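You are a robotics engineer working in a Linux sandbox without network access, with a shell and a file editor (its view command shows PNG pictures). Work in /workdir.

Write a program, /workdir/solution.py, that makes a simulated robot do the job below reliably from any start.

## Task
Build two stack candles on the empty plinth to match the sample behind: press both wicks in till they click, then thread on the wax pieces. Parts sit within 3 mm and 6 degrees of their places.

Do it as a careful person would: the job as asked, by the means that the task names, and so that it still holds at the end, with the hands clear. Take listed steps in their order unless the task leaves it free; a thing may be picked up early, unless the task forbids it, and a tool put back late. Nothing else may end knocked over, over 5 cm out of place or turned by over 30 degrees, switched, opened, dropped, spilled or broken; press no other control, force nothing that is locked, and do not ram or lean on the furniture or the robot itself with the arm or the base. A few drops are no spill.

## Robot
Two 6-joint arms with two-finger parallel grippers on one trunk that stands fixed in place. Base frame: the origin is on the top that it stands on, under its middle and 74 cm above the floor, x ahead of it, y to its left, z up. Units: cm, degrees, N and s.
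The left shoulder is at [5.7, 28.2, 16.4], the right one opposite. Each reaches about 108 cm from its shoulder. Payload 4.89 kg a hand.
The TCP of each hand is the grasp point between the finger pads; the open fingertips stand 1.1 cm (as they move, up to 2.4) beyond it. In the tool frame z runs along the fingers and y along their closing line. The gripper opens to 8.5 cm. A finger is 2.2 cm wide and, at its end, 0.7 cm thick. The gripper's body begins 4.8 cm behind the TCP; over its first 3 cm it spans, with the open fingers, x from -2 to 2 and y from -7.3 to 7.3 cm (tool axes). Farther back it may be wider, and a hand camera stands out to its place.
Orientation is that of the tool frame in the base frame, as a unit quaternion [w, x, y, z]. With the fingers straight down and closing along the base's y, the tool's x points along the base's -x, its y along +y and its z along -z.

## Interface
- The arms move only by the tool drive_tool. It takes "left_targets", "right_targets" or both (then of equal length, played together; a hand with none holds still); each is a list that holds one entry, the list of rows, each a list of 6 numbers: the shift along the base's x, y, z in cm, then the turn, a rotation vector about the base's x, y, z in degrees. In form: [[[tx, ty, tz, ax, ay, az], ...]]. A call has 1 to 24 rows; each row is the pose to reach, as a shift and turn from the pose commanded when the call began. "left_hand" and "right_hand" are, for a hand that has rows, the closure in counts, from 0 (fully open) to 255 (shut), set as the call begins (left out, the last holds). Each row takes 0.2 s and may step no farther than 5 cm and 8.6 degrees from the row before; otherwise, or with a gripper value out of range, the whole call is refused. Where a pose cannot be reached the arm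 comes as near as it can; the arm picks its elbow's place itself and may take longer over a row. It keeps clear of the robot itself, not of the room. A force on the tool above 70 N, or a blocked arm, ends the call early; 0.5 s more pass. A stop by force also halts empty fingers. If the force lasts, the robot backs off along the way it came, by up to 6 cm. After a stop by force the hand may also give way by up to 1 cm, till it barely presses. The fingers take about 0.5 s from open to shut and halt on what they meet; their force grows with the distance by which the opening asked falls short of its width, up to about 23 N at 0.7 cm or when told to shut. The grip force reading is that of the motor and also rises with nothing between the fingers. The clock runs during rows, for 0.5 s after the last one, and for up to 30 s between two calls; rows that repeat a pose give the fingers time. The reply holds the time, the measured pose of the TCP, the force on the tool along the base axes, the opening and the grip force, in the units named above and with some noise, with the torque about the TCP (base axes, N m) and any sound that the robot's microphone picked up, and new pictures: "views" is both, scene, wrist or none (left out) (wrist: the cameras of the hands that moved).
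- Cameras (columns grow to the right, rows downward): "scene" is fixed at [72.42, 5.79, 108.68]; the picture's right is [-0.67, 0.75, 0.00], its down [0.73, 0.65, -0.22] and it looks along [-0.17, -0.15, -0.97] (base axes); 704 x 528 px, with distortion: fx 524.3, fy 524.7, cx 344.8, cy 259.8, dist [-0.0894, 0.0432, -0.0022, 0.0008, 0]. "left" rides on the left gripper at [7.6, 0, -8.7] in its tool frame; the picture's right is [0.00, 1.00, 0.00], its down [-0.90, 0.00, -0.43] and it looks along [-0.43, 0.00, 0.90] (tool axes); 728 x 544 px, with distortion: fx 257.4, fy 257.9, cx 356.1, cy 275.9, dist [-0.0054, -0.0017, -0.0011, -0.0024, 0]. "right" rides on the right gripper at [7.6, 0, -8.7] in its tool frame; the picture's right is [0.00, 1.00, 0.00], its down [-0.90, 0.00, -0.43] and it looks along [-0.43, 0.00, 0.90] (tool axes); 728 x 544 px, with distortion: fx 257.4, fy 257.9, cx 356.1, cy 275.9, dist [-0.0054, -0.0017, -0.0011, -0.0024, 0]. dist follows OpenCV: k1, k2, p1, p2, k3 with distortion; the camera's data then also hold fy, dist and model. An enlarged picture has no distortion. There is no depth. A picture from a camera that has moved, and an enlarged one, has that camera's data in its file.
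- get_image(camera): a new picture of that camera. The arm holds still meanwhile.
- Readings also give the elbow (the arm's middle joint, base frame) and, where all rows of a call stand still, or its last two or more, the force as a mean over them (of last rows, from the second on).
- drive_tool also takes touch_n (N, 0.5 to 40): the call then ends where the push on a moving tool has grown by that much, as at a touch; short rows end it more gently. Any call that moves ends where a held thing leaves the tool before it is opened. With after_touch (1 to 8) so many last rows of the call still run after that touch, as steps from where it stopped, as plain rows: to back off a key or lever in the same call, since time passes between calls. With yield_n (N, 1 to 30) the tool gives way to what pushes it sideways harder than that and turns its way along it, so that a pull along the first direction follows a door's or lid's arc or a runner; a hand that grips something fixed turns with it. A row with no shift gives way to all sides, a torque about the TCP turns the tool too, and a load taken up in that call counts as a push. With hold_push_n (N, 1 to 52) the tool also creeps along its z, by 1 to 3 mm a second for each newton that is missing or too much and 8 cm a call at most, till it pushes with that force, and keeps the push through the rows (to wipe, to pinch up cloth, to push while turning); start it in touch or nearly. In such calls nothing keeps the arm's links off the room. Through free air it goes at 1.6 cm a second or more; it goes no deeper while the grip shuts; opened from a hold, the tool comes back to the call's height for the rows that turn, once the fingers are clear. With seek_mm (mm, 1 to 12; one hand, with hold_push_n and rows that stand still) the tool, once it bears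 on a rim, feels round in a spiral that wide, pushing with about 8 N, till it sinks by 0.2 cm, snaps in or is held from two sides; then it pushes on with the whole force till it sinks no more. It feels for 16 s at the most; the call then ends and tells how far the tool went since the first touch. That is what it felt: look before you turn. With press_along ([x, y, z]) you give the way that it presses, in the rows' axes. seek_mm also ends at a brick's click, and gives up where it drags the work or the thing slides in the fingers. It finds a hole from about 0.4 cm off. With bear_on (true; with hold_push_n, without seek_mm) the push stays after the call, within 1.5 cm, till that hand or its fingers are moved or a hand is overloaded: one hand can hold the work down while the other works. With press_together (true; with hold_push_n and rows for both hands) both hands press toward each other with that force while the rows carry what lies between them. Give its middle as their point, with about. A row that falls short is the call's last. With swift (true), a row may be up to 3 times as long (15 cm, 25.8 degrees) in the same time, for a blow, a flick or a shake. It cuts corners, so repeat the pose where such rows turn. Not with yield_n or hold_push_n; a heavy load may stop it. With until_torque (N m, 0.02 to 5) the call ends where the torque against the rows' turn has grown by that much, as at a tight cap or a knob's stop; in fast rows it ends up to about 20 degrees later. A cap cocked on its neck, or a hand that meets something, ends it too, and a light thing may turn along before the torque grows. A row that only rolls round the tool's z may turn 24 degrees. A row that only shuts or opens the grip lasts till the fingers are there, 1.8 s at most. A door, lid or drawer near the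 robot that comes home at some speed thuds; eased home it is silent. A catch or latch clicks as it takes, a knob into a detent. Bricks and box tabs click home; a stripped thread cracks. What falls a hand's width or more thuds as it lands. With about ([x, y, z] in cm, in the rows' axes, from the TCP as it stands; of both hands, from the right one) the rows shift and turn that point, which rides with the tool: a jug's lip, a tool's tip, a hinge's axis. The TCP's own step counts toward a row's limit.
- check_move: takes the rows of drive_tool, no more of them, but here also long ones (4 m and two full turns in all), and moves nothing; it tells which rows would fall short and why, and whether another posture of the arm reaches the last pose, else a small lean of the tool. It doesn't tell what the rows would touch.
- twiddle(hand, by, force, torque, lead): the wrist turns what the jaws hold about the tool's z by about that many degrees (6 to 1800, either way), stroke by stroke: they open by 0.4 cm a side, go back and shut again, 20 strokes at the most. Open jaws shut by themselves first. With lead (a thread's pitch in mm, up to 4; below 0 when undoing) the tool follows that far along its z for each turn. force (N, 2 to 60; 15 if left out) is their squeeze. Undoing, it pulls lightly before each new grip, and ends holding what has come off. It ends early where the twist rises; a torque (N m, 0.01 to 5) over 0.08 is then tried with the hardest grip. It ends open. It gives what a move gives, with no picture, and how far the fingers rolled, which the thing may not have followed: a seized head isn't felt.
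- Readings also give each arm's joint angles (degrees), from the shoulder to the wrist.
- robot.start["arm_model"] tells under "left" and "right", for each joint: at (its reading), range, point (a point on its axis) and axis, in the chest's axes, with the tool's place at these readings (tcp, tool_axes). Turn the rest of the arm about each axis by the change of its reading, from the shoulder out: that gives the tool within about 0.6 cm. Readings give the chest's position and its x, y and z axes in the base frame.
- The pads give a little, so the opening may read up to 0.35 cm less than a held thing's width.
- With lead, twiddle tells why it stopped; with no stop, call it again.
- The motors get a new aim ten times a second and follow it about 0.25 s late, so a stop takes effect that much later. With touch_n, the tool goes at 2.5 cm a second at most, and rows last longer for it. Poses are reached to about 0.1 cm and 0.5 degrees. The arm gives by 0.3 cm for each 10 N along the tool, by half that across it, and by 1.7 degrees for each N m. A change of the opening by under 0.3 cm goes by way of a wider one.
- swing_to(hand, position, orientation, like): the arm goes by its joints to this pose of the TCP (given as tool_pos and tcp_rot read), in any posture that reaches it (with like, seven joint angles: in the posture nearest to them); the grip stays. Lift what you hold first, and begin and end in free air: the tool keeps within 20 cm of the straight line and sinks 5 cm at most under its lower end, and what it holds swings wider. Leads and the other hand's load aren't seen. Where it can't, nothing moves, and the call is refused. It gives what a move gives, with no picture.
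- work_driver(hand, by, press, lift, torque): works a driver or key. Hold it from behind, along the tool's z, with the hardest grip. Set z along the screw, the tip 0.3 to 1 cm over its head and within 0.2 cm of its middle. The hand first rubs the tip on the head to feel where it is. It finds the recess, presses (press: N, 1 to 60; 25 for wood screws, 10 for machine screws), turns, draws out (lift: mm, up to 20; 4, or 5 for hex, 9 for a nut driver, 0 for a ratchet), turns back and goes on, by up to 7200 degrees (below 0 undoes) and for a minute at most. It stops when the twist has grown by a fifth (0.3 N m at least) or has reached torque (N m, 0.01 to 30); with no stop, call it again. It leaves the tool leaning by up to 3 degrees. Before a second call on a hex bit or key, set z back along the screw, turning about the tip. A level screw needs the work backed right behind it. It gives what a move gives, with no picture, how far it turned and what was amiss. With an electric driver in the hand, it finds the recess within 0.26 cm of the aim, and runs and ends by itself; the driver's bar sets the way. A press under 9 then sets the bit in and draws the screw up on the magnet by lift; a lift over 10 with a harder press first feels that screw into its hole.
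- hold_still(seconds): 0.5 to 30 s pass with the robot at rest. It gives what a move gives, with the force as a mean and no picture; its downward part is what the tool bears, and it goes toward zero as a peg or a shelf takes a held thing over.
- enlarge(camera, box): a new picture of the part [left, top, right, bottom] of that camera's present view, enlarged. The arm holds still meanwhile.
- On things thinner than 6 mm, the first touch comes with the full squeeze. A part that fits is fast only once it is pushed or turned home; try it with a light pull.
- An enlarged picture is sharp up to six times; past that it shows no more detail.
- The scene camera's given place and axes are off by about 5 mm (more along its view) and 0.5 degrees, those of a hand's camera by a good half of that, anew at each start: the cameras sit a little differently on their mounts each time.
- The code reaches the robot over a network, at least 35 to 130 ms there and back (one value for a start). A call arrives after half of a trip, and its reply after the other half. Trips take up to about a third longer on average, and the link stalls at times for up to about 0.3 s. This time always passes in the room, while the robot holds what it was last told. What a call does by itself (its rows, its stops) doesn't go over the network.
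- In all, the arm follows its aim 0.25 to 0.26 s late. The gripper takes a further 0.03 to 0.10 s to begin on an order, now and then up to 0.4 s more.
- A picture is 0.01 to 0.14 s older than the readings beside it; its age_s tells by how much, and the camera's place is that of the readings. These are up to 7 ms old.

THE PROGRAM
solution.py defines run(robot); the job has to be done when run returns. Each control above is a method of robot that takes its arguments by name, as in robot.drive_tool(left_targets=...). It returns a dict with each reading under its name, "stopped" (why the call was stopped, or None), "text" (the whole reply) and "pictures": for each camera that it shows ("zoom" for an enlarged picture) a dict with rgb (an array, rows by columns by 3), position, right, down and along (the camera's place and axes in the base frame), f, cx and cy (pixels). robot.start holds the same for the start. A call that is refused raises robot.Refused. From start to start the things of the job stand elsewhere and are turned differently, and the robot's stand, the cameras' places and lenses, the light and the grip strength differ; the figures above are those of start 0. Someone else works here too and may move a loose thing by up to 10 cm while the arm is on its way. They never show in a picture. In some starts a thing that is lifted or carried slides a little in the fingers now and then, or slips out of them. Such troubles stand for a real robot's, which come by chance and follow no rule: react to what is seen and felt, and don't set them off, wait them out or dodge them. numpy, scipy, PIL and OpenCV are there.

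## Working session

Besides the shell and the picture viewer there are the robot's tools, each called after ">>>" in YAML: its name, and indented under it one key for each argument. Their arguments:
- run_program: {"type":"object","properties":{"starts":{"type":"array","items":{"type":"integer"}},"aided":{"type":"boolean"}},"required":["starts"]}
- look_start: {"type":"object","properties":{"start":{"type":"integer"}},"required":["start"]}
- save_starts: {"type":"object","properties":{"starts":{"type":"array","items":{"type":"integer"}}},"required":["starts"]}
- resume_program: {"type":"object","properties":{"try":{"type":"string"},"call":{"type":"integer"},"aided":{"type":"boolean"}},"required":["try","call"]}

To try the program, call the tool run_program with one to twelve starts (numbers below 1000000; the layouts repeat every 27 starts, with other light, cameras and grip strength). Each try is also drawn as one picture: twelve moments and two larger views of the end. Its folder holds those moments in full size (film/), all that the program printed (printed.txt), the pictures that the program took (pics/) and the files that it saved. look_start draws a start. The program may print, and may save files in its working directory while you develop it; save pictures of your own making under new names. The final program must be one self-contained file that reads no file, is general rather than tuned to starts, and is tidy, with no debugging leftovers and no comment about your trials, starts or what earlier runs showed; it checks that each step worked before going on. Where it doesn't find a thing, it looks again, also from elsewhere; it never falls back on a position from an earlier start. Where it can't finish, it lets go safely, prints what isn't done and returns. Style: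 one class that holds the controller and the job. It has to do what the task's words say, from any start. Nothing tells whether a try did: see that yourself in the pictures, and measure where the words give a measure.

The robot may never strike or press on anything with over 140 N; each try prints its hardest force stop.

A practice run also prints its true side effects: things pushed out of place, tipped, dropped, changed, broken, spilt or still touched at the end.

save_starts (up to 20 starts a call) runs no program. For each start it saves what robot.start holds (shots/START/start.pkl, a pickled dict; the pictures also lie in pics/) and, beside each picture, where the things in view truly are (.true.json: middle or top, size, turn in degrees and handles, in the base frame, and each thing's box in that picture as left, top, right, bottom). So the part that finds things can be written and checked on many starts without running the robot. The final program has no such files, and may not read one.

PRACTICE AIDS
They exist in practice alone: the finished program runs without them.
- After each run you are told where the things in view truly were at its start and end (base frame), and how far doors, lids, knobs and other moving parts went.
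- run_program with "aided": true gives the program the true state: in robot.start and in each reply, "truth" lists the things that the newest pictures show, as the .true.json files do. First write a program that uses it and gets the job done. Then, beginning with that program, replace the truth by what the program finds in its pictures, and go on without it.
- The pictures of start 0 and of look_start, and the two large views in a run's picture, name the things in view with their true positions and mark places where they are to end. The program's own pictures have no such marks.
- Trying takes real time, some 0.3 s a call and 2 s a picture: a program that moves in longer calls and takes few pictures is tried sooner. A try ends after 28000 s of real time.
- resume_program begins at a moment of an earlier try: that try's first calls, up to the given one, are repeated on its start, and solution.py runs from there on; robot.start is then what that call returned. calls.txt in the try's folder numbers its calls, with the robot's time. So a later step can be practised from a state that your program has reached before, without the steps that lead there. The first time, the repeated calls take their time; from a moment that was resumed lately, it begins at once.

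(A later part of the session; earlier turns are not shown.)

```bash
cd /workdir && ls && cat build.sh && wc -l src/*.py && cat src/0_head.py src/1_init.py
```

```text
__pycache__
base.py
build.sh
col.py
col2.py
data.py
dev.py
exp.py
mont.py
pics
runs
shots
solution.py
src
start0
survey.py
t1.py
t_find.py
t_plan.py
td.py
tp.py
tv.py
tv2.py
#!/bin/bash
cd /workdir; cat src/*.py > solution.py
[ -n "$1" ] && cat dev.py >> solution.py
[ -n "$2" ] && cat $2 >> solution.py
python -m py_compile solution.py && wc -l solution.py
  148 src/0_head.py
   51 src/1_init.py
  177 src/2_vision.py
  181 src/3_find.py
  132 src/4_arm.py
   61 src/5_move.py
  381 src/6_job.py
 1131 total
"""Build two stack candles like the sample: click both wicks into the plinth, then thread on the wax.

Every part is gripped with the hand tilted and its camera on top. The wick then passes in
front of the camera, and a piece can be guided all the way down to its seat.
A hand's pose is (x, y, z, heading, tilt). Units: cm, degrees, N.
"""
import re
from types import SimpleNamespace

import cv2
import numpy as np
from scipy.optimize import least_squares, linear_sum_assignment
from scipy.spatial.transform import Rotation

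# The sample's two candles from the foot up.
CANDLES = (
    ("green disc", "pink ball", "yellow spindle", "purple drum", "orange cone", "cream dome"),
    ("orange drum", "pink spindle", "blue disc", "green cone", "yellow ball", "purple dome"),
)
# Outlines as (radius, height) from the foot up; for the wick, its stud and flange.
PROFILES = {
    "disc": ((2.42, 0), (2.73, 0.35), (2.73, 1.25), (2.42, 1.6)),
    "ball": ((1.23, 0), (1.72, 0.5), (2.01, 1.1), (2.1, 1.7), (2.01, 2.3), (1.72, 2.9), (1.23, 3.4)),
    "spindle": ((1.15, 0), (2.52, 0.78), (2.52, 1.62), (1.15, 2.4)),
    "drum": ((1.68, 0), (1.81, 0.25), (1.81, 2.55), (1.68, 2.8)),
    "cone": ((2.1, 0), (2.21, 0.1), (2.21, 0.85), (1.1, 2.8)),
    "dome": ((1.48, 0), (1.58, 0.1), (1.58, 0.9), (1.45, 1.4), (1.05, 1.8), (0.55, 2.0)),
    "wick": ((1.0, 0), (1.87, 0.8), (1.87, 1.7)),
}
ONE_WAY_UP = ("cone", "dome", "wick")
WICK_LENGTH, ROD_RADIUS, STUD_LENGTH = 18.1, 0.165, 0.8
BORE_RADIUS, MOUTH_RADIUS = 0.28, 0.55
WICK_LEANS = (41, 96)  # at which a toppled wick comes to rest
PLINTH = (10.0, 4.5, 2.0)  # half length, half width, height
SOCKET_OFFSET, SOCKET_RADIUS, SOCKET_BEVEL = 5.0, 1.03, 0.14
SAMPLE_STAND = (11.5, 5.5, 5.0)
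SEAT, WICK_TOP = 2.9, 19.3  # heights of a clicked wick's flange and tip
# Colours as log(red / green) and log(blue / green), less those of the table.
TONES = {
    "table": (0.0, 0.0), "grey": (-0.16, 0.21), "cream": (-0.11, 0.08), "pink": (0.33, 0.31),
    "orange": (0.35, -0.38), "yellow": (0.05, -0.62), "green": (-0.45, -0.09),
    "blue": (-0.44, 0.49), "purple": (0.06, 0.61),
}
LABELS = {name: number for number, name in enumerate(TONES)}

SIDES = {"left": 1, "right": -1}
UP = np.array([0.0, 0.0, 1.0])
RIGHT_SHOULDER = np.array([6.0, -42.0, 16.4])  # on the axis of the arm's base
UPPER_ARM, FOREARM = 42.5, 39.2
# The arms' bases and the post between them, as prisms: centre, half size, rounding.
ROBOT_STAND = (((6, 42, 0), (8, 8, 12), 8), ((6, -42, 0), (8, 8, 12), 8),
               ((0, 0, 0), (6.5, 6.5, 13), 6.5), ((-9, 0, 0), (8, 4, 90), 3))
TILT = 50.0  # of the hand that holds a part upright
SEATING_TILTS = (47.0, 62.0)  # less, and the camera meets the wick; more, and the hand meets the plinth
TABLE_TILTS = (-40.0, 62.0)  # at which hand and camera stay clear of the table
PAD_HALF_WIDTH = 1.1
LIFT, STAND_OFF = 6.0, 8.0
CAMERA, CAMERA_VIEW = np.array([7.6, 0, -8.7]), np.array([-0.43, 0, 0.9])  # in the tool frame
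# Poses of the left hand; those of the right hand are their mirror images.
SURVEY = ((49, 28.6, 39.6, 180, 22), (49.9, 16.5, 37.9, 225, 45))
PARKED = (48, 30, 55, 180, 10)
WORK_SPOT = np.array([48.0, 0, 0])  # both hands reach it easily
SEARCH_POINTS = np.array([(35, 0, 0), (40, 35, 0), (40, -35, 0), (55, 0, 0), (15, 0, 0)], float)
CLOSE_UP = [236, 212, 476, 392]  # the part of a hand's picture round the finger pads


def unit(vector):
    return vector / np.maximum(np.linalg.norm(vector, axis=-1, keepdims=True), 1e-9)


def level(heading):
    """The level unit vector of a heading."""
    angle = np.radians(heading)
    return np.stack([np.cos(angle), np.sin(angle), np.zeros_like(angle)], -1)


def heading_of(vector):
    return np.degrees(np.arctan2(vector[1], vector[0]))


def angle_between(heading, other):
    return abs((heading - other + 180) % 360 - 180)


def other_hand(hand):
    return "left" if hand == "right" else "right"


def mirrored(pose, hand):
    """A pose of the left hand, for either hand."""
    return np.array(pose, float) * [1, SIDES[hand], 1, SIDES[hand], 1] + [0, 0, 0, 360 * (hand == "right"), 0]


def raised(pose, height):
    return pose + [0, 0, height, 0, 0]


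def merit_of(room):
    """What room to spare is worth: the first centimetre much, the fourth little."""
    return -4 * np.exp(-room)


def tool_axes(poses):
    """The tool's axes, as columns, at one pose or many."""
    ahead, tilt = level(poses[..., 3]), np.radians(poses[..., 4:])
    x = np.cos(tilt) * ahead + np.sin(tilt) * UP
    z = np.sin(tilt) * ahead - np.cos(tilt) * UP
    return np.stack([x, np.cross(z, x), z], -1)


def drawn_back(pose):
    return pose - np.r_[STAND_OFF * tool_axes(pose)[:, 2], 0, 0]


def leaning(heading, lean):
    """The axes of an upright thing after it has leant over toward a heading."""
    return Rotation.from_rotvec(level(heading + 90) * lean, degrees=True).as_matrix()


def lean_of(axes):
    return np.degrees(np.arccos(np.clip(axes[2, 2], -1, 1)))


def fingertip(opening):
    """How far the fingertips stand beyond the TCP."""
    return np.sqrt(5.7 ** 2 - (opening / 2 - 0.5) ** 2) - 3.19


def circle(count):
    return level(np.arange(count) * 360 / count)


def grid(x_range, y_range):
    """Points on the table, half a centimetre apart."""
    return np.stack(np.meshgrid(np.arange(*x_range, 0.5), np.arange(*y_range, 0.5), 0.0, indexing="ij"), -1)[:, :, 0]


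def prism_gap(local, half, rounding):
    """Distance of points from a box whose upright edges are rounded; below zero inside it."""
    beyond = np.abs(local) - half
    x, y = beyond[..., 0] + rounding, beyond[..., 1] + rounding
    side = np.hypot(x.clip(0), y.clip(0)) - rounding
    return np.hypot(side.clip(0), beyond[..., 2].clip(0)) + np.maximum(side, beyond[..., 2]).clip(None, 0)


TABLE = grid((-20, 100), (-80, 80))


class CandleBuilder:
    """Sees the parts with the hand cameras, moves the arms among them and builds the candles."""

    def __init__(self, robot):
        self.robot = robot
        self.readings = dict(robot.start)
        self.aims = {hand: self.tool(hand) for hand in SIDES}
        self.table_tone = {}
        self.mounts = {hand: np.zeros(6) for hand in SIDES}
        self.candles = [[self.part("yellow wick"), *map(self.part, names)] for names in CANDLES]
        self.parts = self.candles[0] + self.candles[1]
        self.plinth = self.stand = None
        self.sample_parts = []
        self.load = None
        self.free_spots = []
        self.clicked = [False, False]
        self.number = 0  # of the candle being worked on

    @staticmethod
    def part(name):
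        """A wax piece or a wick. Its origin is the middle of its foot, its z axis runs along the bore or rod."""
        colour, shape = name.split()
        radii, heights = np.transpose(PROFILES[shape])
        return SimpleNamespace(
            name="wick" if shape == "wick" else name, colour=colour, shape=shape, radius=radii.max(), height=heights[-1],
            waist=heights[radii == radii.max()].mean(), origin=None, axes=np.eye(3), placed=False)

    def ask(self, control, **arguments):
        """Call a control and keep its readings. A wick snaps as it clicks home and pops as it comes loose."""
        try:
            reply = getattr(self.robot, control)(**arguments)
        except self.robot.Refused as refusal:
            raise RuntimeError(f"the robot refused a call: {refusal}") from None
        self.readings.update(reply)
        for sound in re.findall("snap|click|pop", str(reply.get("heard"))):
            self.clicked[self.number] = sound != "pop"
        return reply

    def tool(self, hand):
        """The measured position and axes of a hand's tool."""
        w, x, y, z = self.readings[f"{hand}_tcp_rot"]
        return np.array(self.readings[f"{hand}_tool_pos"], float), Rotation.from_quat([x, y, z, w]).as_matrix()

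    def pose(self, hand):
        position, axes = self.tool(hand)
        heading = heading_of(axes[:, 1]) + 90
        return np.r_[position, heading, np.degrees(np.arctan2(axes[:, 2] @ level(heading), -axes[2, 2]))]

    def opening(self, hand):
        return self.readings[f"{hand}_grip_width"]
```

```bash
cd /workdir && cat src/2_vision.py src/3_find.py
```

```text
    # ---- Pictures ----

    def photo(self, hand, box=None):
        """A new view from a hand's camera, whole or enlarged."""
        if box is None:
            return self.view(hand, self.ask("get_image", camera=hand)["pictures"][hand])
        return self.view(hand, self.ask("enlarge", camera=hand, box=box)["pictures"]["zoom"])

    def view(self, hand, picture):
        """A picture without distortion, with its camera and the colour label of each pixel."""
        rgb = np.asarray(picture["rgb"], np.float32)
        focal = np.array([picture["f"], picture.get("fy", picture["f"])], float)
        centre = np.array([picture["cx"], picture["cy"]], float)
        if picture.get("dist") is not None:
            matrix = np.array([[focal[0], 0, centre[0]], [0, focal[1], centre[1]], [0, 0, 1]])
            maps = cv2.initUndistortRectifyMap(
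                matrix, np.array(picture["dist"], float), None, matrix, rgb.shape[1::-1], cv2.CV_32FC1)
            rgb = cv2.remap(rgb, *maps, cv2.INTER_CUBIC, borderMode=cv2.BORDER_REPLICATE).clip(0, 255)
        red, green, blue = cv2.split(np.log(cv2.GaussianBlur(rgb, (3, 3), 0.6) + 3))
        thin = cv2.morphologyEx(blue, cv2.MORPH_TOPHAT, np.ones((7, 7)))
        red, blue, light = red - green, blue - green, (red + green + blue) / 3
        if hand not in self.table_tone:
            brown = (abs(red - 0.19) < 0.15) & (abs(blue + 0.25) < 0.16) & (abs(light - 4.5) < 0.6)
            if not brown.any():
                raise RuntimeError("the table is not in sight")
            self.table_tone[hand] = np.median(red[brown]), np.median(blue[brown])
        red, blue = red - self.table_tone[hand][0], blue - self.table_tone[hand][1]
        label = np.argmin([(red - r) ** 2 + (blue - b) ** 2 for r, b in TONES.values()], 0).astype(np.uint8)
        table = light[label == LABELS["table"]]
        light -= np.median(table) if table.size > 5000 else 4.5
        label[(label == LABELS["cream"]) & (light < -0.2)] = LABELS["grey"]
        view = SimpleNamespace(
            hand=hand, rgb=rgb, label=label, light=light, focal=focal, centre=centre, tool=self.tool(hand),
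            streaks=cv2.dilate((thin * (label <= LABELS["cream"]) / 0.25).clip(0, 1), np.ones((3, 3))),
            given=(np.array(picture["position"], float),
                   np.array([picture[axis] for axis in ("right", "down", "along")], float)))
        self.mount(view)
        spheres = self.hand_spheres(hand)
        spheres = spheres[spheres[:, 2] > -8]
        view.free = self.blot(view, np.ones_like(light), view.tool[0] + spheres[:, :3] @ view.tool[1].T, spheres[:, 3])
        return view

    def mount(self, view):
        """Put the view's camera where the calibration says that it truly sits."""
        shift, turn = self.mounts[view.hand].reshape(2, 3) @ view.tool[1].T
        view.origin = view.given[0] + shift
        view.axes = view.given[1] @ Rotation.from_rotvec(turn).as_matrix().T

    @staticmethod
    def project(view, points):
        """Pixels of points, and how many pixels a centimetre takes there."""
        local = (points - view.origin) @ view.axes.T
        depth = np.maximum(local[..., 2:], 0.5)
        return local[..., :2] / depth * view.focal + view.centre, view.focal[0] / depth[..., 0]

    @staticmethod
    def sample(image, pixels):
        """An image's values at a 2D array of pixels; zero outside it."""
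        return cv2.remap(image, pixels.clip(-9, 9999).astype(np.float32), None, cv2.INTER_LINEAR)

    def blot(self, view, image, centres, radii):
        """Clear an image where spheres show in it."""
        for centre, radius in zip(centres, radii):
            pixel, scale = self.project(view, centre)
            if view.focal[0] / scale > 2 * radius:
                cv2.circle(image, tuple(pixel.astype(int)), int(1.15 * radius * scale) + 1, 0, -1)
        return image

    # ---- Fitting models to pictures ----

    @staticmethod
    def model(points=(), colour=None, holes=(), rod=()):
        """What shows of a thing: a coloured convex body, holes (centre, radius, facing), a rod."""
        return SimpleNamespace(points=np.array(points), colour=colour, holes=holes, rod=np.array(rod))

    def model_of(self, part):
        points = np.concatenate([radius * circle(48) + height * UP for radius, height in PROFILES[part.shape]])
        if part.shape == "wick":
            return self.model(points, part.colour, rod=np.linspace(3, WICK_LENGTH - 1, 24))
        top = BORE_RADIUS if part.shape in ONE_WAY_UP else MOUTH_RADIUS
        return self.model(points, part.colour, [(part.height * UP, top, 1), (0 * UP, MOUTH_RADIUS, -1)])

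    def features(self, view, model, origin, axes):
        """Points on the edges of a model as a view would show it, with their normals in the picture."""
        if len(model.points):
            points = origin + model.points @ axes.T
            pixels = self.project(view, points)[0]
            hull = cv2.convexHull(pixels.astype(np.float32), returnPoints=False)[:, 0]
            hull = np.r_[hull, hull[0]]
            sides = np.diff(pixels[hull], axis=0)
            run = np.r_[0, np.cumsum(np.linalg.norm(sides, axis=1))]
            stops = (np.arange(48) + 0.5) / 48 * run[-1]
            normals = unit(sides[np.searchsorted(run, stops).clip(1) - 1]) @ [[0, -1], [1, 0]]
            yield "outline", np.stack([np.interp(stops, run, row) for row in points[hull].T], 1), normals
        for centre, radius, facing in model.holes:
            centre = origin + axes @ centre
            if facing * unit(view.origin - centre) @ axes[:, 2] > 0.4:
                points = centre + radius * circle(24) @ axes.T
                pixels, scale = self.project(view, points)
                along = unit(np.roll(pixels, -1, 0) - np.roll(pixels, 1, 0))
                if radius * scale[0] > 2.5:
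                    yield "hole", points, -facing * along @ [[0, -1], [1, 0]]
        if len(model.rod):
            points = origin + model.rod[:, None] * axes[:, 2]
            along = unit(self.project(view, points + 0.1 * axes[:, 2])[0] - self.project(view, points)[0])
            yield "rod", points, along @ [[0, -1], [1, 0]]

    def edges(self, view, kind, colour, points, normals, reach):
        """For each point, how many pixels along its normal the edge truly lies, and if there is one."""
        pixels, scale = self.project(view, points)
        span = int(2 * min(reach * np.median(scale), 60)) + 4
        half_rod = np.clip(np.round(2 * ROD_RADIUS * scale), 2, 40).astype(int) if kind == "rod" else 0
        pad = int(np.max(half_rod)) + 5
        steps = np.arange(-span - pad, span + pad + 1) / 2
        line = pixels[:, None] + normals[:, None] * steps[:, None]
        rgb = cv2.GaussianBlur(self.sample(view.rgb, line), (5, 1), 1.0)
        slope = np.gradient(rgb, axis=1) * 2
        strength = np.linalg.norm(slope, axis=2)
        rows, middle = np.arange(len(points))[:, None], np.arange(pad, pad + 2 * span + 1)
        label = cv2.remap(view.label, line.clip(-9, 9999).astype(np.float32), None, cv2.INTER_NEAREST)
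        if kind == "outline":
            own = cv2.blur((label == LABELS[colour]).astype(np.float32), (3, 1))
            strength, gate = strength[:, middle], own[:, middle - 4] * (1.1 - own[:, middle + 4])
        elif kind == "hole":
            strength = np.maximum(slope.mean(2), -0.5 * slope.mean(2))[:, middle] * 4
            gate = np.ones_like(strength)
        else:
            strength = np.sqrt(strength[rows, middle - half_rod[:, None]] * strength[rows, middle + half_rod[:, None]])
            gate = (label[:, middle] <= LABELS["cream"]) * (rgb[:, middle, 2] > 70) * 1.0
        score = strength * cv2.dilate(gate, np.ones((1, 3)))
        best = score[:, 1:-1].argmax(1)[:, None] + 1
        before, peak, after = (strength[rows, best + step][:, 0] for step in (-1, 0, 1))
        fine = np.clip((after - before) / np.maximum(2 * (2 * peak - before - after), 1e-6), -1, 1)
        return (best[:, 0] + fine - span) / 2, score[rows, best][:, 0] > 4

    def fit(self, model, origin, axes, views, shift, turn=0.0, reach=(0.6, 0.3, 0.15, 0.1)):
        """Move a model till its edges lie on those in the views.

        shift and turn tell how far off the given pose may be, along and about the base axes.
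        The result holds the pose, and for each kind of edge the share that was matched.
        """
        slack = np.maximum(np.r_[np.broadcast_to(shift, 3), np.radians(np.broadcast_to(turn, 3))], 1e-5)
        pivot = model.points.mean(0) if len(model.points) else np.zeros(3)
        moved, shares = np.zeros(6), {}
        for distance in reach:
            rows, gaps, weights, sizes, kinds = [], [], [], [], []
            middle = origin + axes @ pivot
            for view in views:
                for kind, points, normals in self.features(view, model, origin, axes):
                    pixels, scale = self.project(view, points)
                    seen = self.sample(view.free, pixels[None])[0] > 0.9
                    if seen.sum() < 8:
                        continue
                    points, normals, pixels, scale = points[seen], normals[seen], pixels[seen], scale[seen]
                    gap, found = self.edges(view, kind, model.colour, points, normals, distance)
                    skew = ((pixels - view.centre) / view.focal * normals).sum(1)
                    pull = np.c_[normals, -skew] @ view.axes * scale[:, None]
                    rows.append(np.c_[pull, np.cross(points - middle, pull)])
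                    gaps.append(gap)
                    weights.append(found)
                    sizes.append(scale)
                    kinds += [kind] * len(gap)
            if not rows:
                break
            rows, gaps, found, scale = map(np.concatenate, (rows, gaps, weights, sizes))
            noise, step = 0.4 + 0.02 * scale, np.zeros(6)
            for tolerance in (noise + distance * scale, noise + 0.4 * distance * scale, noise + 0.2 * distance * scale):
                weight = found / (1 + ((gaps - rows @ step) / tolerance) ** 2) ** 2 / (2 * noise) ** 2
                step = np.linalg.solve(rows.T * weight @ rows + np.diag(slack ** -2),
                                       rows.T * weight @ gaps - moved / slack ** 2)
            moved += step
            axes = Rotation.from_rotvec(step[3:]).as_matrix() @ axes
            origin = middle + step[:3] - axes @ pivot
            match = found * np.exp(-((gaps - rows @ step) / (0.6 + 0.05 * scale)) ** 2)
            shares = {kind: match[np.array(kinds) == kind].sum() / (kinds.count(kind) + 4) for kind in set(kinds)}
        return SimpleNamespace(origin=origin, axes=axes, **{"outline": 0.0, "hole": 0.0, "rod": 0.0, **shares})

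    # ---- Finding things ----

    def overhead(self, views, images, height):
        """The mean of the views' images on a level plane, as a map of the table."""
        total, count = 0, 0.5
        for view, image in zip(views, images):
            pixels = self.project(view, TABLE + height * UP)[0]
            total = total + self.sample(np.float32(image) * view.free, pixels)
            count = count + self.sample(view.free, pixels)
        return total / count

    @staticmethod
    def best_placing(maps, masks_of):
        """Where, and how turned, a pattern of masks matches maps of the table best."""
        best = (-np.inf,)
        for heading in np.arange(0.0, 360, 5):
            axes = Rotation.from_euler("z", heading, degrees=True).as_matrix()
            masks = masks_of(grid((-13, 13.1), (-13, 13.1)) @ axes)
            score = sum(cv2.filter2D(chart, -1, np.float32(mask / mask.sum())) for chart, mask in zip(maps, masks))
            if score.max() > best[0]:
                best = score.max(), TABLE.reshape(-1, 3)[score.argmax()], axes
        return best

    def find_sample(self, views):
        """Note where the sample stands, if it is on the table."""
        candles = [list(map(self.part, names)) for names in CANDLES]
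        maps = []
        for pieces in candles:
            heights = SAMPLE_STAND[2] + SEAT + np.cumsum([0] + [piece.height for piece in pieces])
            for piece, height in zip(pieces, heights):
                piece.origin = height * UP
            maps.append(sum(self.overhead(views, [view.label == LABELS[piece.colour] for view in views],
                                          piece.origin[2]) for piece in pieces) / 12)
        places = np.outer([-1, 1], [SOCKET_OFFSET, 0, 0])
        score, origin, axes = self.best_placing(
            maps, lambda local: [np.linalg.norm(local - place, axis=-1) < 1.6 for place in places])
        if score > 0.25:
            self.stand = SimpleNamespace(origin=origin, axes=axes)
            self.sample_parts = []
            for pieces, place in zip(candles, places):
                wick = self.part("yellow wick")
                wick.origin = (SAMPLE_STAND[2] + SEAT - wick.height) * UP
                for part in [wick, *pieces]:
                    part.origin = part.origin + origin + axes @ place
                    self.sample_parts.append(part)
        return score

    def find_plinth(self, views):
        """Find the plinth, with its first socket on the side of the sample's first candle."""
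        images = [(view.label == LABELS["grey"]) * np.sign(-0.1 - view.light) - (view.label == LABELS["table"])
                  for view in views]
        dark = self.overhead(views, images, PLINTH[2] / 2)
        if self.stand:
            dark[prism_gap((TABLE - self.stand.origin) @ self.stand.axes, SAMPLE_STAND, 0) <= 0] = -0.5

        def masks_of(local):
            gap = prism_gap(local, PLINTH, 1.0)
            return gap < -0.3, abs(gap - 1.7) < 1

        score, origin, axes = self.best_placing([dark, -0.5 * dark], masks_of)
        corners = circle(24) + np.sign(level(np.arange(24) * 15 + 1.0)) * (np.array(PLINTH) - 1)
        holes = [(np.array([side * SOCKET_OFFSET, 0, PLINTH[2] - SOCKET_BEVEL]), SOCKET_RADIUS, 1)
                 for side, candle in zip((-1, 1), self.candles) if not candle[0].placed]
        model = self.model(np.r_[corners, corners + PLINTH[2] * UP], "grey", holes)
        plinth = self.fit(model, origin, axes, views, (1, 1, 0), (0, 0, 5), reach=(1, 0.6, 0.3, 0.15))
        plinth.score = score
        if score < 0.4 or plinth.outline < 0.2:
            return False
        before = self.plinth or self.stand
        if plinth.axes[:, 0] @ (before.axes[:, 0] if before else [0, 1, 0]) < 0:
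            plinth.axes = plinth.axes * [-1, -1, 1]
        self.plinth = plinth
        for number, candle in enumerate(self.candles):
            for part in candle:
                if part.placed:
                    part.origin = self.socket(number) + part.origin[2] * UP
        return True

    def socket(self, number):
        """The point on the table under a socket."""
        return self.plinth.origin + (2 * number - 1) * SOCKET_OFFSET * self.plinth.axes[:, 0]

    def ground(self, point):
        """The height of what a part at this place would rest on."""
        local = (point * [1, 1, 0] - self.plinth.origin) @ self.plinth.axes
        return PLINTH[2] * (prism_gap(local, PLINTH, 1.0) < 0)

    def known_parts(self, but=()):
        return [part for part in self.parts + self.sample_parts
                if part.origin is not None and not any(part is other for other in but)]

    def spots(self, parts, views):
        """Places on the table that show the colour of these parts and that no other part accounts for."""
        others = [other for other in self.known_parts(parts) if other.colour == parts[0].colour]
        centres = [other.origin + other.axes[:, 2] * other.height / 2 for other in others]
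        images = [self.blot(view, np.float32(view.label == LABELS[parts[0].colour]), centres,
                            [other.radius + 0.2 for other in others]) for view in views]
        chart = self.overhead(views, images, 1.3) ** 2
        chart = cv2.GaussianBlur(chart, (0, 0), 2) - cv2.GaussianBlur(chart, (0, 0), 8)
        table = cv2.blur(self.overhead(views, [view.label == LABELS["table"] for view in views], 0), (25, 25))
        peaks = (chart == cv2.dilate(chart, np.ones((9, 9)))) & (chart > 0.04) & (table > 0.1)
        return TABLE[peaks][np.argsort(-chart[peaks])[:len(parts) + 4]]

    def calibrate(self, views):
        """Find how the cameras sit on their mounts, so that all sightings of each piece agree."""
        sightings = []
        for colour in dict.fromkeys(part.colour for part in self.parts):
            parts = [part for part in self.parts if part.colour == colour and part.shape != "wick"]
            for spot in self.spots(parts, views):
                fits = [[self.fit(self.model_of(part), spot, np.eye(3), [view], (1, 1, 0)) for view in views]
                        for part in parts]
                best = np.argmax([sum(fit.outline for fit in row) for row in fits])
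                height, mark = parts[best].height / 2, len(sightings)
                for view, fit in zip(views, fits[best]):
                    if fit.outline > 0.55:
                        ray = unit((fit.origin + height * UP - view.origin) @ view.axes.T @ view.given[1])
                        sightings.append((view.hand == "left", mark, height, view.given[0], ray, view.tool[1]))
        if len(sightings) < 8:
            return
        left, mark, height, origin, ray, tool = map(np.array, zip(*sightings))
        mark = np.unique(mark, return_inverse=True)[1]
        weight = ray[:, 2] ** 2 / (0.015 + 0.001 * (origin[:, 2] - height))

        def misfit(mounts):
            own = np.where(left[:, None], mounts[:6], mounts[6:])
            start = origin + np.einsum("nij,nj->ni", tool, own[:, :3])
            way = ray + np.cross(np.einsum("nij,nj->ni", tool, own[:, 3:]), ray)
            spots = (start + way * ((height - start[:, 2]) / way[:, 2])[:, None]).T[:2]
            means = [np.bincount(mark, row * weight ** 2) / np.bincount(mark, weight ** 2) for row in spots]
            errors = (spots - np.array(means)[:, mark]) * weight
            return np.r_[errors.ravel(), mounts / np.tile(np.repeat([0.25, 0.005], 3), 2)]

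        mounts = least_squares(misfit, np.zeros(12), loss="soft_l1", x_scale="jac").x
        self.mounts = {"left": mounts[:6], "right": mounts[6:]}
        for view in views:
            self.mount(view)

    def resting(self, part, spot, views, tumbled):
        """The pose in which a part that rests at a spot fits the views best, with its score."""
        model = self.model_of(part)

        def laid(heading, lean):
            axes = leaning(heading, lean)
            height = self.ground(spot) - (model.points @ axes[2]).min()
            return (spot - axes[:, 2] * part.height / 2) * [1, 1, 0] + height * UP, axes

        poses = []
        if tumbled and part.shape == "wick":
            poses = [laid(heading, lean) for heading in np.arange(0.0, 360, 1.5) for lean in WICK_LEANS]
            rods = np.array([origin + model.rod[:, None] * axes[:, 2] for origin, axes in poses])
            streaks = sum(self.sample(view.streaks, self.project(view, rods)[0]).mean(1) for view in views)
            poses = [poses[streaks.argmax()]]
        elif tumbled:
            leans = (30, 60, 90, 120, 170) if part.shape in ONE_WAY_UP else (30, 60, 90)
            poses = [laid(heading, lean) for heading in np.arange(0.0, 360, 45) for lean in leans]
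        fits = [self.fit(model, *laid(0.0, 0), views, (1, 1, 0))]
        fits += [self.fit(model, origin, axes, views, (1, 1, 0.1), 15) for origin, axes in poses]
        for fit in fits:
            if part.shape == "wick":
                fit.score = min(fit.outline + 0.15, fit.rod + 0.1)
            else:
                fit.score = max(fit.outline, (fit.outline + fit.hole) / 2)
            if part.shape not in ONE_WAY_UP and lean_of(fit.axes) > 90:
                fit.origin, fit.axes = fit.origin + part.height * fit.axes[:, 2], fit.axes * [1, -1, -1]
        return max(fits, key=lambda fit: fit.score + 0.1 * fit.hole + 0.08 * (fit is fits[0]))

    def find_parts(self, parts, views, tumbled=False):
        """Note where these parts are, and return those that the views don't show."""
        missing = []
        for colour in dict.fromkeys(part.colour for part in parts):
            alike = [part for part in parts if part.colour == colour]
            spots = self.spots(alike, views)
            fits = [[self.resting(part, spot, views, tumbled) for spot in spots] for part in alike]
            scores = np.array([[fit.score for fit in row] + [0.4] * len(alike) for row in fits])
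            for part, row, choice in zip(alike, fits, linear_sum_assignment(-scores)[1]):
                if choice < len(row):
                    part.origin, part.axes, part.fit = row[choice].origin, row[choice].axes, row[choice]
                else:
                    missing.append(part)
        return missing
```

```bash
cd /workdir && cat src/4_arm.py src/5_move.py
```

```text
    # ---- The arms among the things ----

    def hand_spheres(self, hand, opening=None):
        """The gripper and its camera as spheres in the tool frame: x, y, z, radius and the room to keep round it."""
        opening = self.opening(hand) if opening is None else opening
        half, tip = opening / 2, fingertip(opening)
        finger = [(x, half + 0.35, tip - back, 0.6, 0.1) for x in (-0.6, 0.6) for back in (0.5, 1.4, 2.3, 3.2)]
        finger += [(0, half + 1.3, tip - 4.0, 1.1, 0.2), (0, half + 2.4, tip - 5.1, 1.3, 0.2),
                   (0, half / 2 + 4.1, tip / 2 - 6.8, 1.5, 0.3), (0, 5.6, -8.5, 1.8, 0.3), (0, 1.6, -6.9, 2.1, 0.3)]
        finger += [(x, y, z, 1.0, 0.2) for x in (-1.1, 1.1)
                   for y, z in np.linspace((half + 0.8, tip - 4.6), (1.3, -7.7), 4)[:3]]
        body = [(0, 0, z, 4.0, 0.8) for z in (-11, -14, -17, -20.5)]
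        body += [(-4, 0, -10.4, 2.6, 0.5), (7.9, 0, -10.1, 2.2, 0.5), (5, 0, -13, 2.2, 0.5)]
        return np.r_[finger, np.multiply(finger, [1, -1, 1, 1, 1]), body]

    @staticmethod
    def arm_spheres(hand, poses):
        """Centres and radii of spheres along the arm at each pose, and the degrees left to a joint's limit."""
        mirror = np.array([1, -SIDES[hand], 1])
        axes = tool_axes(poses)
        x, z = axes[..., 0] * mirror, axes[..., 2] * mirror
        wrist = poses[:, :3] * mirror - 24.2 * z
        away = np.linalg.norm((wrist - RIGHT_SHOULDER)[:, :2], axis=1)
        pan = heading_of((wrist - RIGHT_SHOULDER).T) - np.degrees(np.arcsin(np.minimum(13.4 / away, 1)))
        out, across = level(pan), level(pan + 90)
        link = unit(np.cross(across, z))
        forearm_end = wrist + 10 * link - 13.4 * across
        reach, rise = ((forearm_end - RIGHT_SHOULDER) * out).sum(1), forearm_end[:, 2] - RIGHT_SHOULDER[2]
        bend = np.arccos(np.clip((reach ** 2 + rise ** 2 - UPPER_ARM ** 2 - FOREARM ** 2) / (2 * UPPER_ARM * FOREARM), -1, 1))
        lift = np.arctan2(reach, rise) - np.arctan2(FOREARM * np.sin(bend), UPPER_ARM + FOREARM * np.cos(bend))
        flex = np.degrees(lift + bend - np.arctan2(link[:, 2], -(link * out).sum(1)))
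        roll = np.degrees(np.arctan2((np.cross(link, x) * z).sum(1), (link * x).sum(1)))
        slack = np.min([150 - abs(pan), 4 * (away - 19), 85 - abs(np.degrees(lift)), np.degrees(bend) - 18,
                        155 - np.degrees(bend), flex + 55, 260 - flex, 166 - abs(roll)], 0)
        shoulder = np.broadcast_to(RIGHT_SHOULDER, wrist.shape)
        elbow = shoulder + UPPER_ARM * (np.sin(lift)[:, None] * out + np.cos(lift)[:, None] * UP)
        limbs = ((shoulder, shoulder + 14.5 * across, 4, 6.5), (shoulder + 13.8 * across, elbow + 13.8 * across, 8, 5.0),
                 (elbow + 14.5 * across, elbow, 3, 6.5), (elbow, forearm_end, 8, 4.4),
                 (forearm_end, wrist + 10 * link, 3, 4.5), (wrist + 11 * link, wrist, 3, 4.5))
        centres = np.concatenate([np.linspace(start, end, count, axis=1) for start, end, count, _ in limbs], 1)
        return centres * mirror, np.concatenate([[radius] * count for *_, count, radius in limbs]), slack

    def prisms(self, but=()):
        """All that stands on the table, as prisms: centres, axes, half sizes and roundings."""
        prisms = [(np.array(centre), np.eye(3), half, rounding) for centre, half, rounding in ROBOT_STAND]
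        if self.plinth and not any(other is self.plinth for other in but):
            prisms.append((self.plinth.origin, self.plinth.axes, PLINTH, 1.0))
        if self.stand:
            prisms.append((self.stand.origin, self.stand.axes, np.add(SAMPLE_STAND, [0, 0, PLINTH[2]]), 0.0))
        for part in self.known_parts(but):
            bodies = [(part.radius, part.height)] + [(0.4, WICK_LENGTH)] * (part.shape == "wick")
            prisms += [(part.origin + part.axes[:, 2] * height / 2, part.axes, (radius, radius, height / 2), radius)
                       for radius, height in bodies]
        return [np.array(column, np.float32) for column in zip(*prisms)]

    def room(self, hand, poses, opening=None, but=(), load=None):
        """How many centimetres the arm has to spare at each pose; below zero where it can't safely be.

        The other arm is taken to be parked. The things in but are left out.
        load is a part in the hand, with its pose in the tool frame.
        """
        own = self.hand_spheres(hand, opening)
        hand_count = len(own)
        if load:
            own = np.r_[own, self.load_spheres(load)]
        held = poses[:, None, :3] + own[:, :3] @ tool_axes(poses).transpose(0, 2, 1)
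        arm, arm_radii, slack = self.arm_spheres(hand, poses)
        centres = np.float32(np.concatenate([held, arm], 1))
        radii = np.r_[own[:, 3] + own[:, 4], arm_radii + 1.0]
        middles, axes, halves, roundings = self.prisms(but)
        local = (centres @ np.hstack(axes)).reshape(*centres.shape[:2], -1, 3) - np.einsum("pi,pij->pj", middles, axes)
        gaps = prism_gap(local, halves, roundings)
        own_base = list(SIDES).index(hand)
        gaps[:, len(own):len(own) + 12, own_base] = np.inf
        gaps = gaps.min(2)
        bulky = np.r_[np.flatnonzero(own[:hand_count, 3] > 1.7), len(own):centres.shape[1]]
        gaps[:, bulky] = np.minimum(gaps[:, bulky], centres[:, bulky, 2] + 1)
        # A wall may stand a little beyond the table, and the table is only known to reach as far as its things.
        beyond = (centres @ circle(16).T - (middles @ circle(16).T + halves[:, 1:2]).max(0)).max(2)
        gaps = np.minimum(gaps, np.maximum(np.minimum(57 - abs(centres[..., 1]), centres[..., 0] + 15), 10 - beyond))
        parked = mirrored(PARKED, other_hand(hand))
        other_arm, other_radii, _ = self.arm_spheres(other_hand(hand), parked[None])
        other_grip = parked[:3] - np.outer([3, 12], tool_axes(parked)[:, 2])
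        apart = np.linalg.norm(centres[:, bulky, None] - np.r_[other_arm[0], other_grip], axis=3)
        gaps[:, bulky] = np.minimum(gaps[:, bulky], (apart - np.r_[other_radii + 1, 9, 11]).min(2))
        apart = np.linalg.norm(held[:, :, None] - arm[:, None, :22], axis=3) - arm_radii[:22]
        gaps[:, :len(own)] = np.minimum(gaps[:, :len(own)], apart.min(2))
        self.why = (gaps - radii), slack
        return np.minimum((gaps - radii).min(1), slack / 5)

    @staticmethod
    def load_spheres(load):
        part = load.part
        spheres = [(*(part.radius - 0.9) * way + height * UP, 0.95, 0.2)
                   for way in circle(6) for height in (0.8, part.height - 0.8)]
        if part.shape == "wick":
            spheres += [(0, 0, height, 0.7, 0.5) for height in np.arange(3, WICK_LENGTH, 1.5)]
        spheres = np.array(spheres)
        return np.c_[load.origin + spheres[:, :3] @ load.axes.T, spheres[:, 3:]]

    @staticmethod
    def steps(waypoints, length=2.0, angle=4.0):
        """Poses along straight lines through waypoints."""
        poses = [waypoints[0]]
        for start, end in zip(waypoints, waypoints[1:]):
            size = max(np.linalg.norm((end - start)[:3]) / length, np.linalg.norm((end - start)[3:]) / angle)
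            poses += list(np.linspace(start, end, int(size) + 2)[1:])
        return np.array(poses)

    def route(self, hand, start, goal, opening=None, load=None):
        """The waypoints of a short way with room to spare, or None."""
        routes = []
        for laps in (-1, 0, 1):
            end = goal + [0, 0, 0, 360 * (laps + np.round((start[3] - goal[3]) / 360)), 0]
            for height in (0, 10, 16, 23, 30, 38, 46):
                first, last = (np.r_[pose[:2], max(pose[2], height), pose[3:]] for pose in (start, end))
                routes.append([start, first, last, end])
                if height > 20:
                    for y in (0, 15, 30):
                        middle = np.array([45, SIDES[hand] * y, height, (start[3] + end[3]) / 2, 20])
                        routes.append([start, first, middle, last, end])
                    routes.append([start, first, np.r_[first[:4], 10], np.r_[last[:4], 10], last, end])
        best, best_cost = None, np.inf
        least = min(0, self.room(hand, start[None], opening, load=load)[0] - 0.2)
        for poses, waypoints in sorted(((self.steps(route), route) for route in routes), key=lambda pair: len(pair[0])):
            if len(poses) < best_cost and self.arm_spheres(hand, poses)[2].min() > 5 * least:
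                room = self.room(hand, poses, opening, load=load)
                cost = len(poses) + (np.maximum(3 - room, 0) ** 2).sum()
                if cost < best_cost and room.min() > least:
                    best, best_cost = waypoints, cost
        return best

    # ---- Moving ----

    def drive(self, hand, rows, **options):
        """Play rows of shifts and turns. Returns whether a touch ended them."""
        stopped = self.ask("drive_tool", **{f"{hand}_targets": [rows.tolist()]}, **options)["stopped"]
        position = self.aims[hand][0] + rows[-1, :3]
        axes = Rotation.from_rotvec(rows[-1, 3:], degrees=True).as_matrix() @ self.aims[hand][1]
        shift = self.tool(hand)[0] - position
        turn = Rotation.from_matrix(self.tool(hand)[1] @ axes.T).as_rotvec()
        short = np.linalg.norm(shift) > 1 or np.linalg.norm(turn) > 0.05
        # The commanded pose can't be read, so the estimate of it is drawn toward the measured one.
        share = 1 if stopped or short else 0.25
        self.aims[hand] = position + share * shift, Rotation.from_rotvec(share * turn).as_matrix() @ axes
        touched = bool(stopped) and "as was asked" in stopped
        if not touched and (stopped or short):
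            raise RuntimeError(stopped or "the arm fell short of its aim")
        return touched

    def move(self, hand, *waypoints, **options):
        """Go along straight lines through poses. Returns whether a touch ended the move."""
        poses = [self.pose(hand)]
        poses[0][3] += 360 * np.round((waypoints[0][3] - poses[0][3]) / 360)
        for waypoint in waypoints:
            if len(poses) == 1 or abs(waypoint - poses[-1]).max() > 0.01:
                poses += [*self.steps([poses[-1], waypoint], 3.5, 6.5)[1:], waypoint]
        for first in range(1, len(poses), 20):
            stretch = np.array(poses[first:first + 20])
            position, axes = self.aims[hand]
            turns = Rotation.from_matrix(tool_axes(stretch) @ axes.T).as_rotvec(degrees=True)
            if self.drive(hand, np.c_[stretch[:, :3] - position, turns], **options):
                return True
        return False

    def shift(self, hand, offset, step=2.0, **options):
        """Go straight by an offset, leaving all else as it is. Returns whether a touch ended the move."""
        count = min(int(np.linalg.norm(offset) / step) + 1, 24)
        return self.drive(hand, np.outer(np.arange(1, count + 1) / count, np.r_[offset, 0, 0, 0]), **options)

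    def grip(self, hand, opening):
        self.shift(hand, np.zeros(3), **{f"{hand}_hand": int(np.clip(255 * (1 - opening / 8.5), 0, 255))})

    def travel(self, hand, goal, opening=None):
        """Go to a pose round whatever stands in the way, with the other arm parked. Returns whether there is a way."""
        waypoints = self.route(hand, self.pose(hand), goal, opening, self.load)
        if waypoints:
            self.park(other_hand(hand))
            if opening and abs(self.opening(hand) - opening) > 0.2:
                self.grip(hand, opening)
            self.move(hand, *waypoints[1:])
        return bool(waypoints)

    def park(self, hand):
        if not self.parked(hand):
            waypoints = self.route(hand, self.pose(hand), mirrored(PARKED, hand), load=self.load)
            if not waypoints:
                raise RuntimeError(f"the {hand} arm has no clear way out")
            self.move(hand, *waypoints[1:])

    def parked(self, hand):
        return np.linalg.norm(self.pose(hand)[:3] - mirrored(PARKED, hand)[:3]) < 2
```

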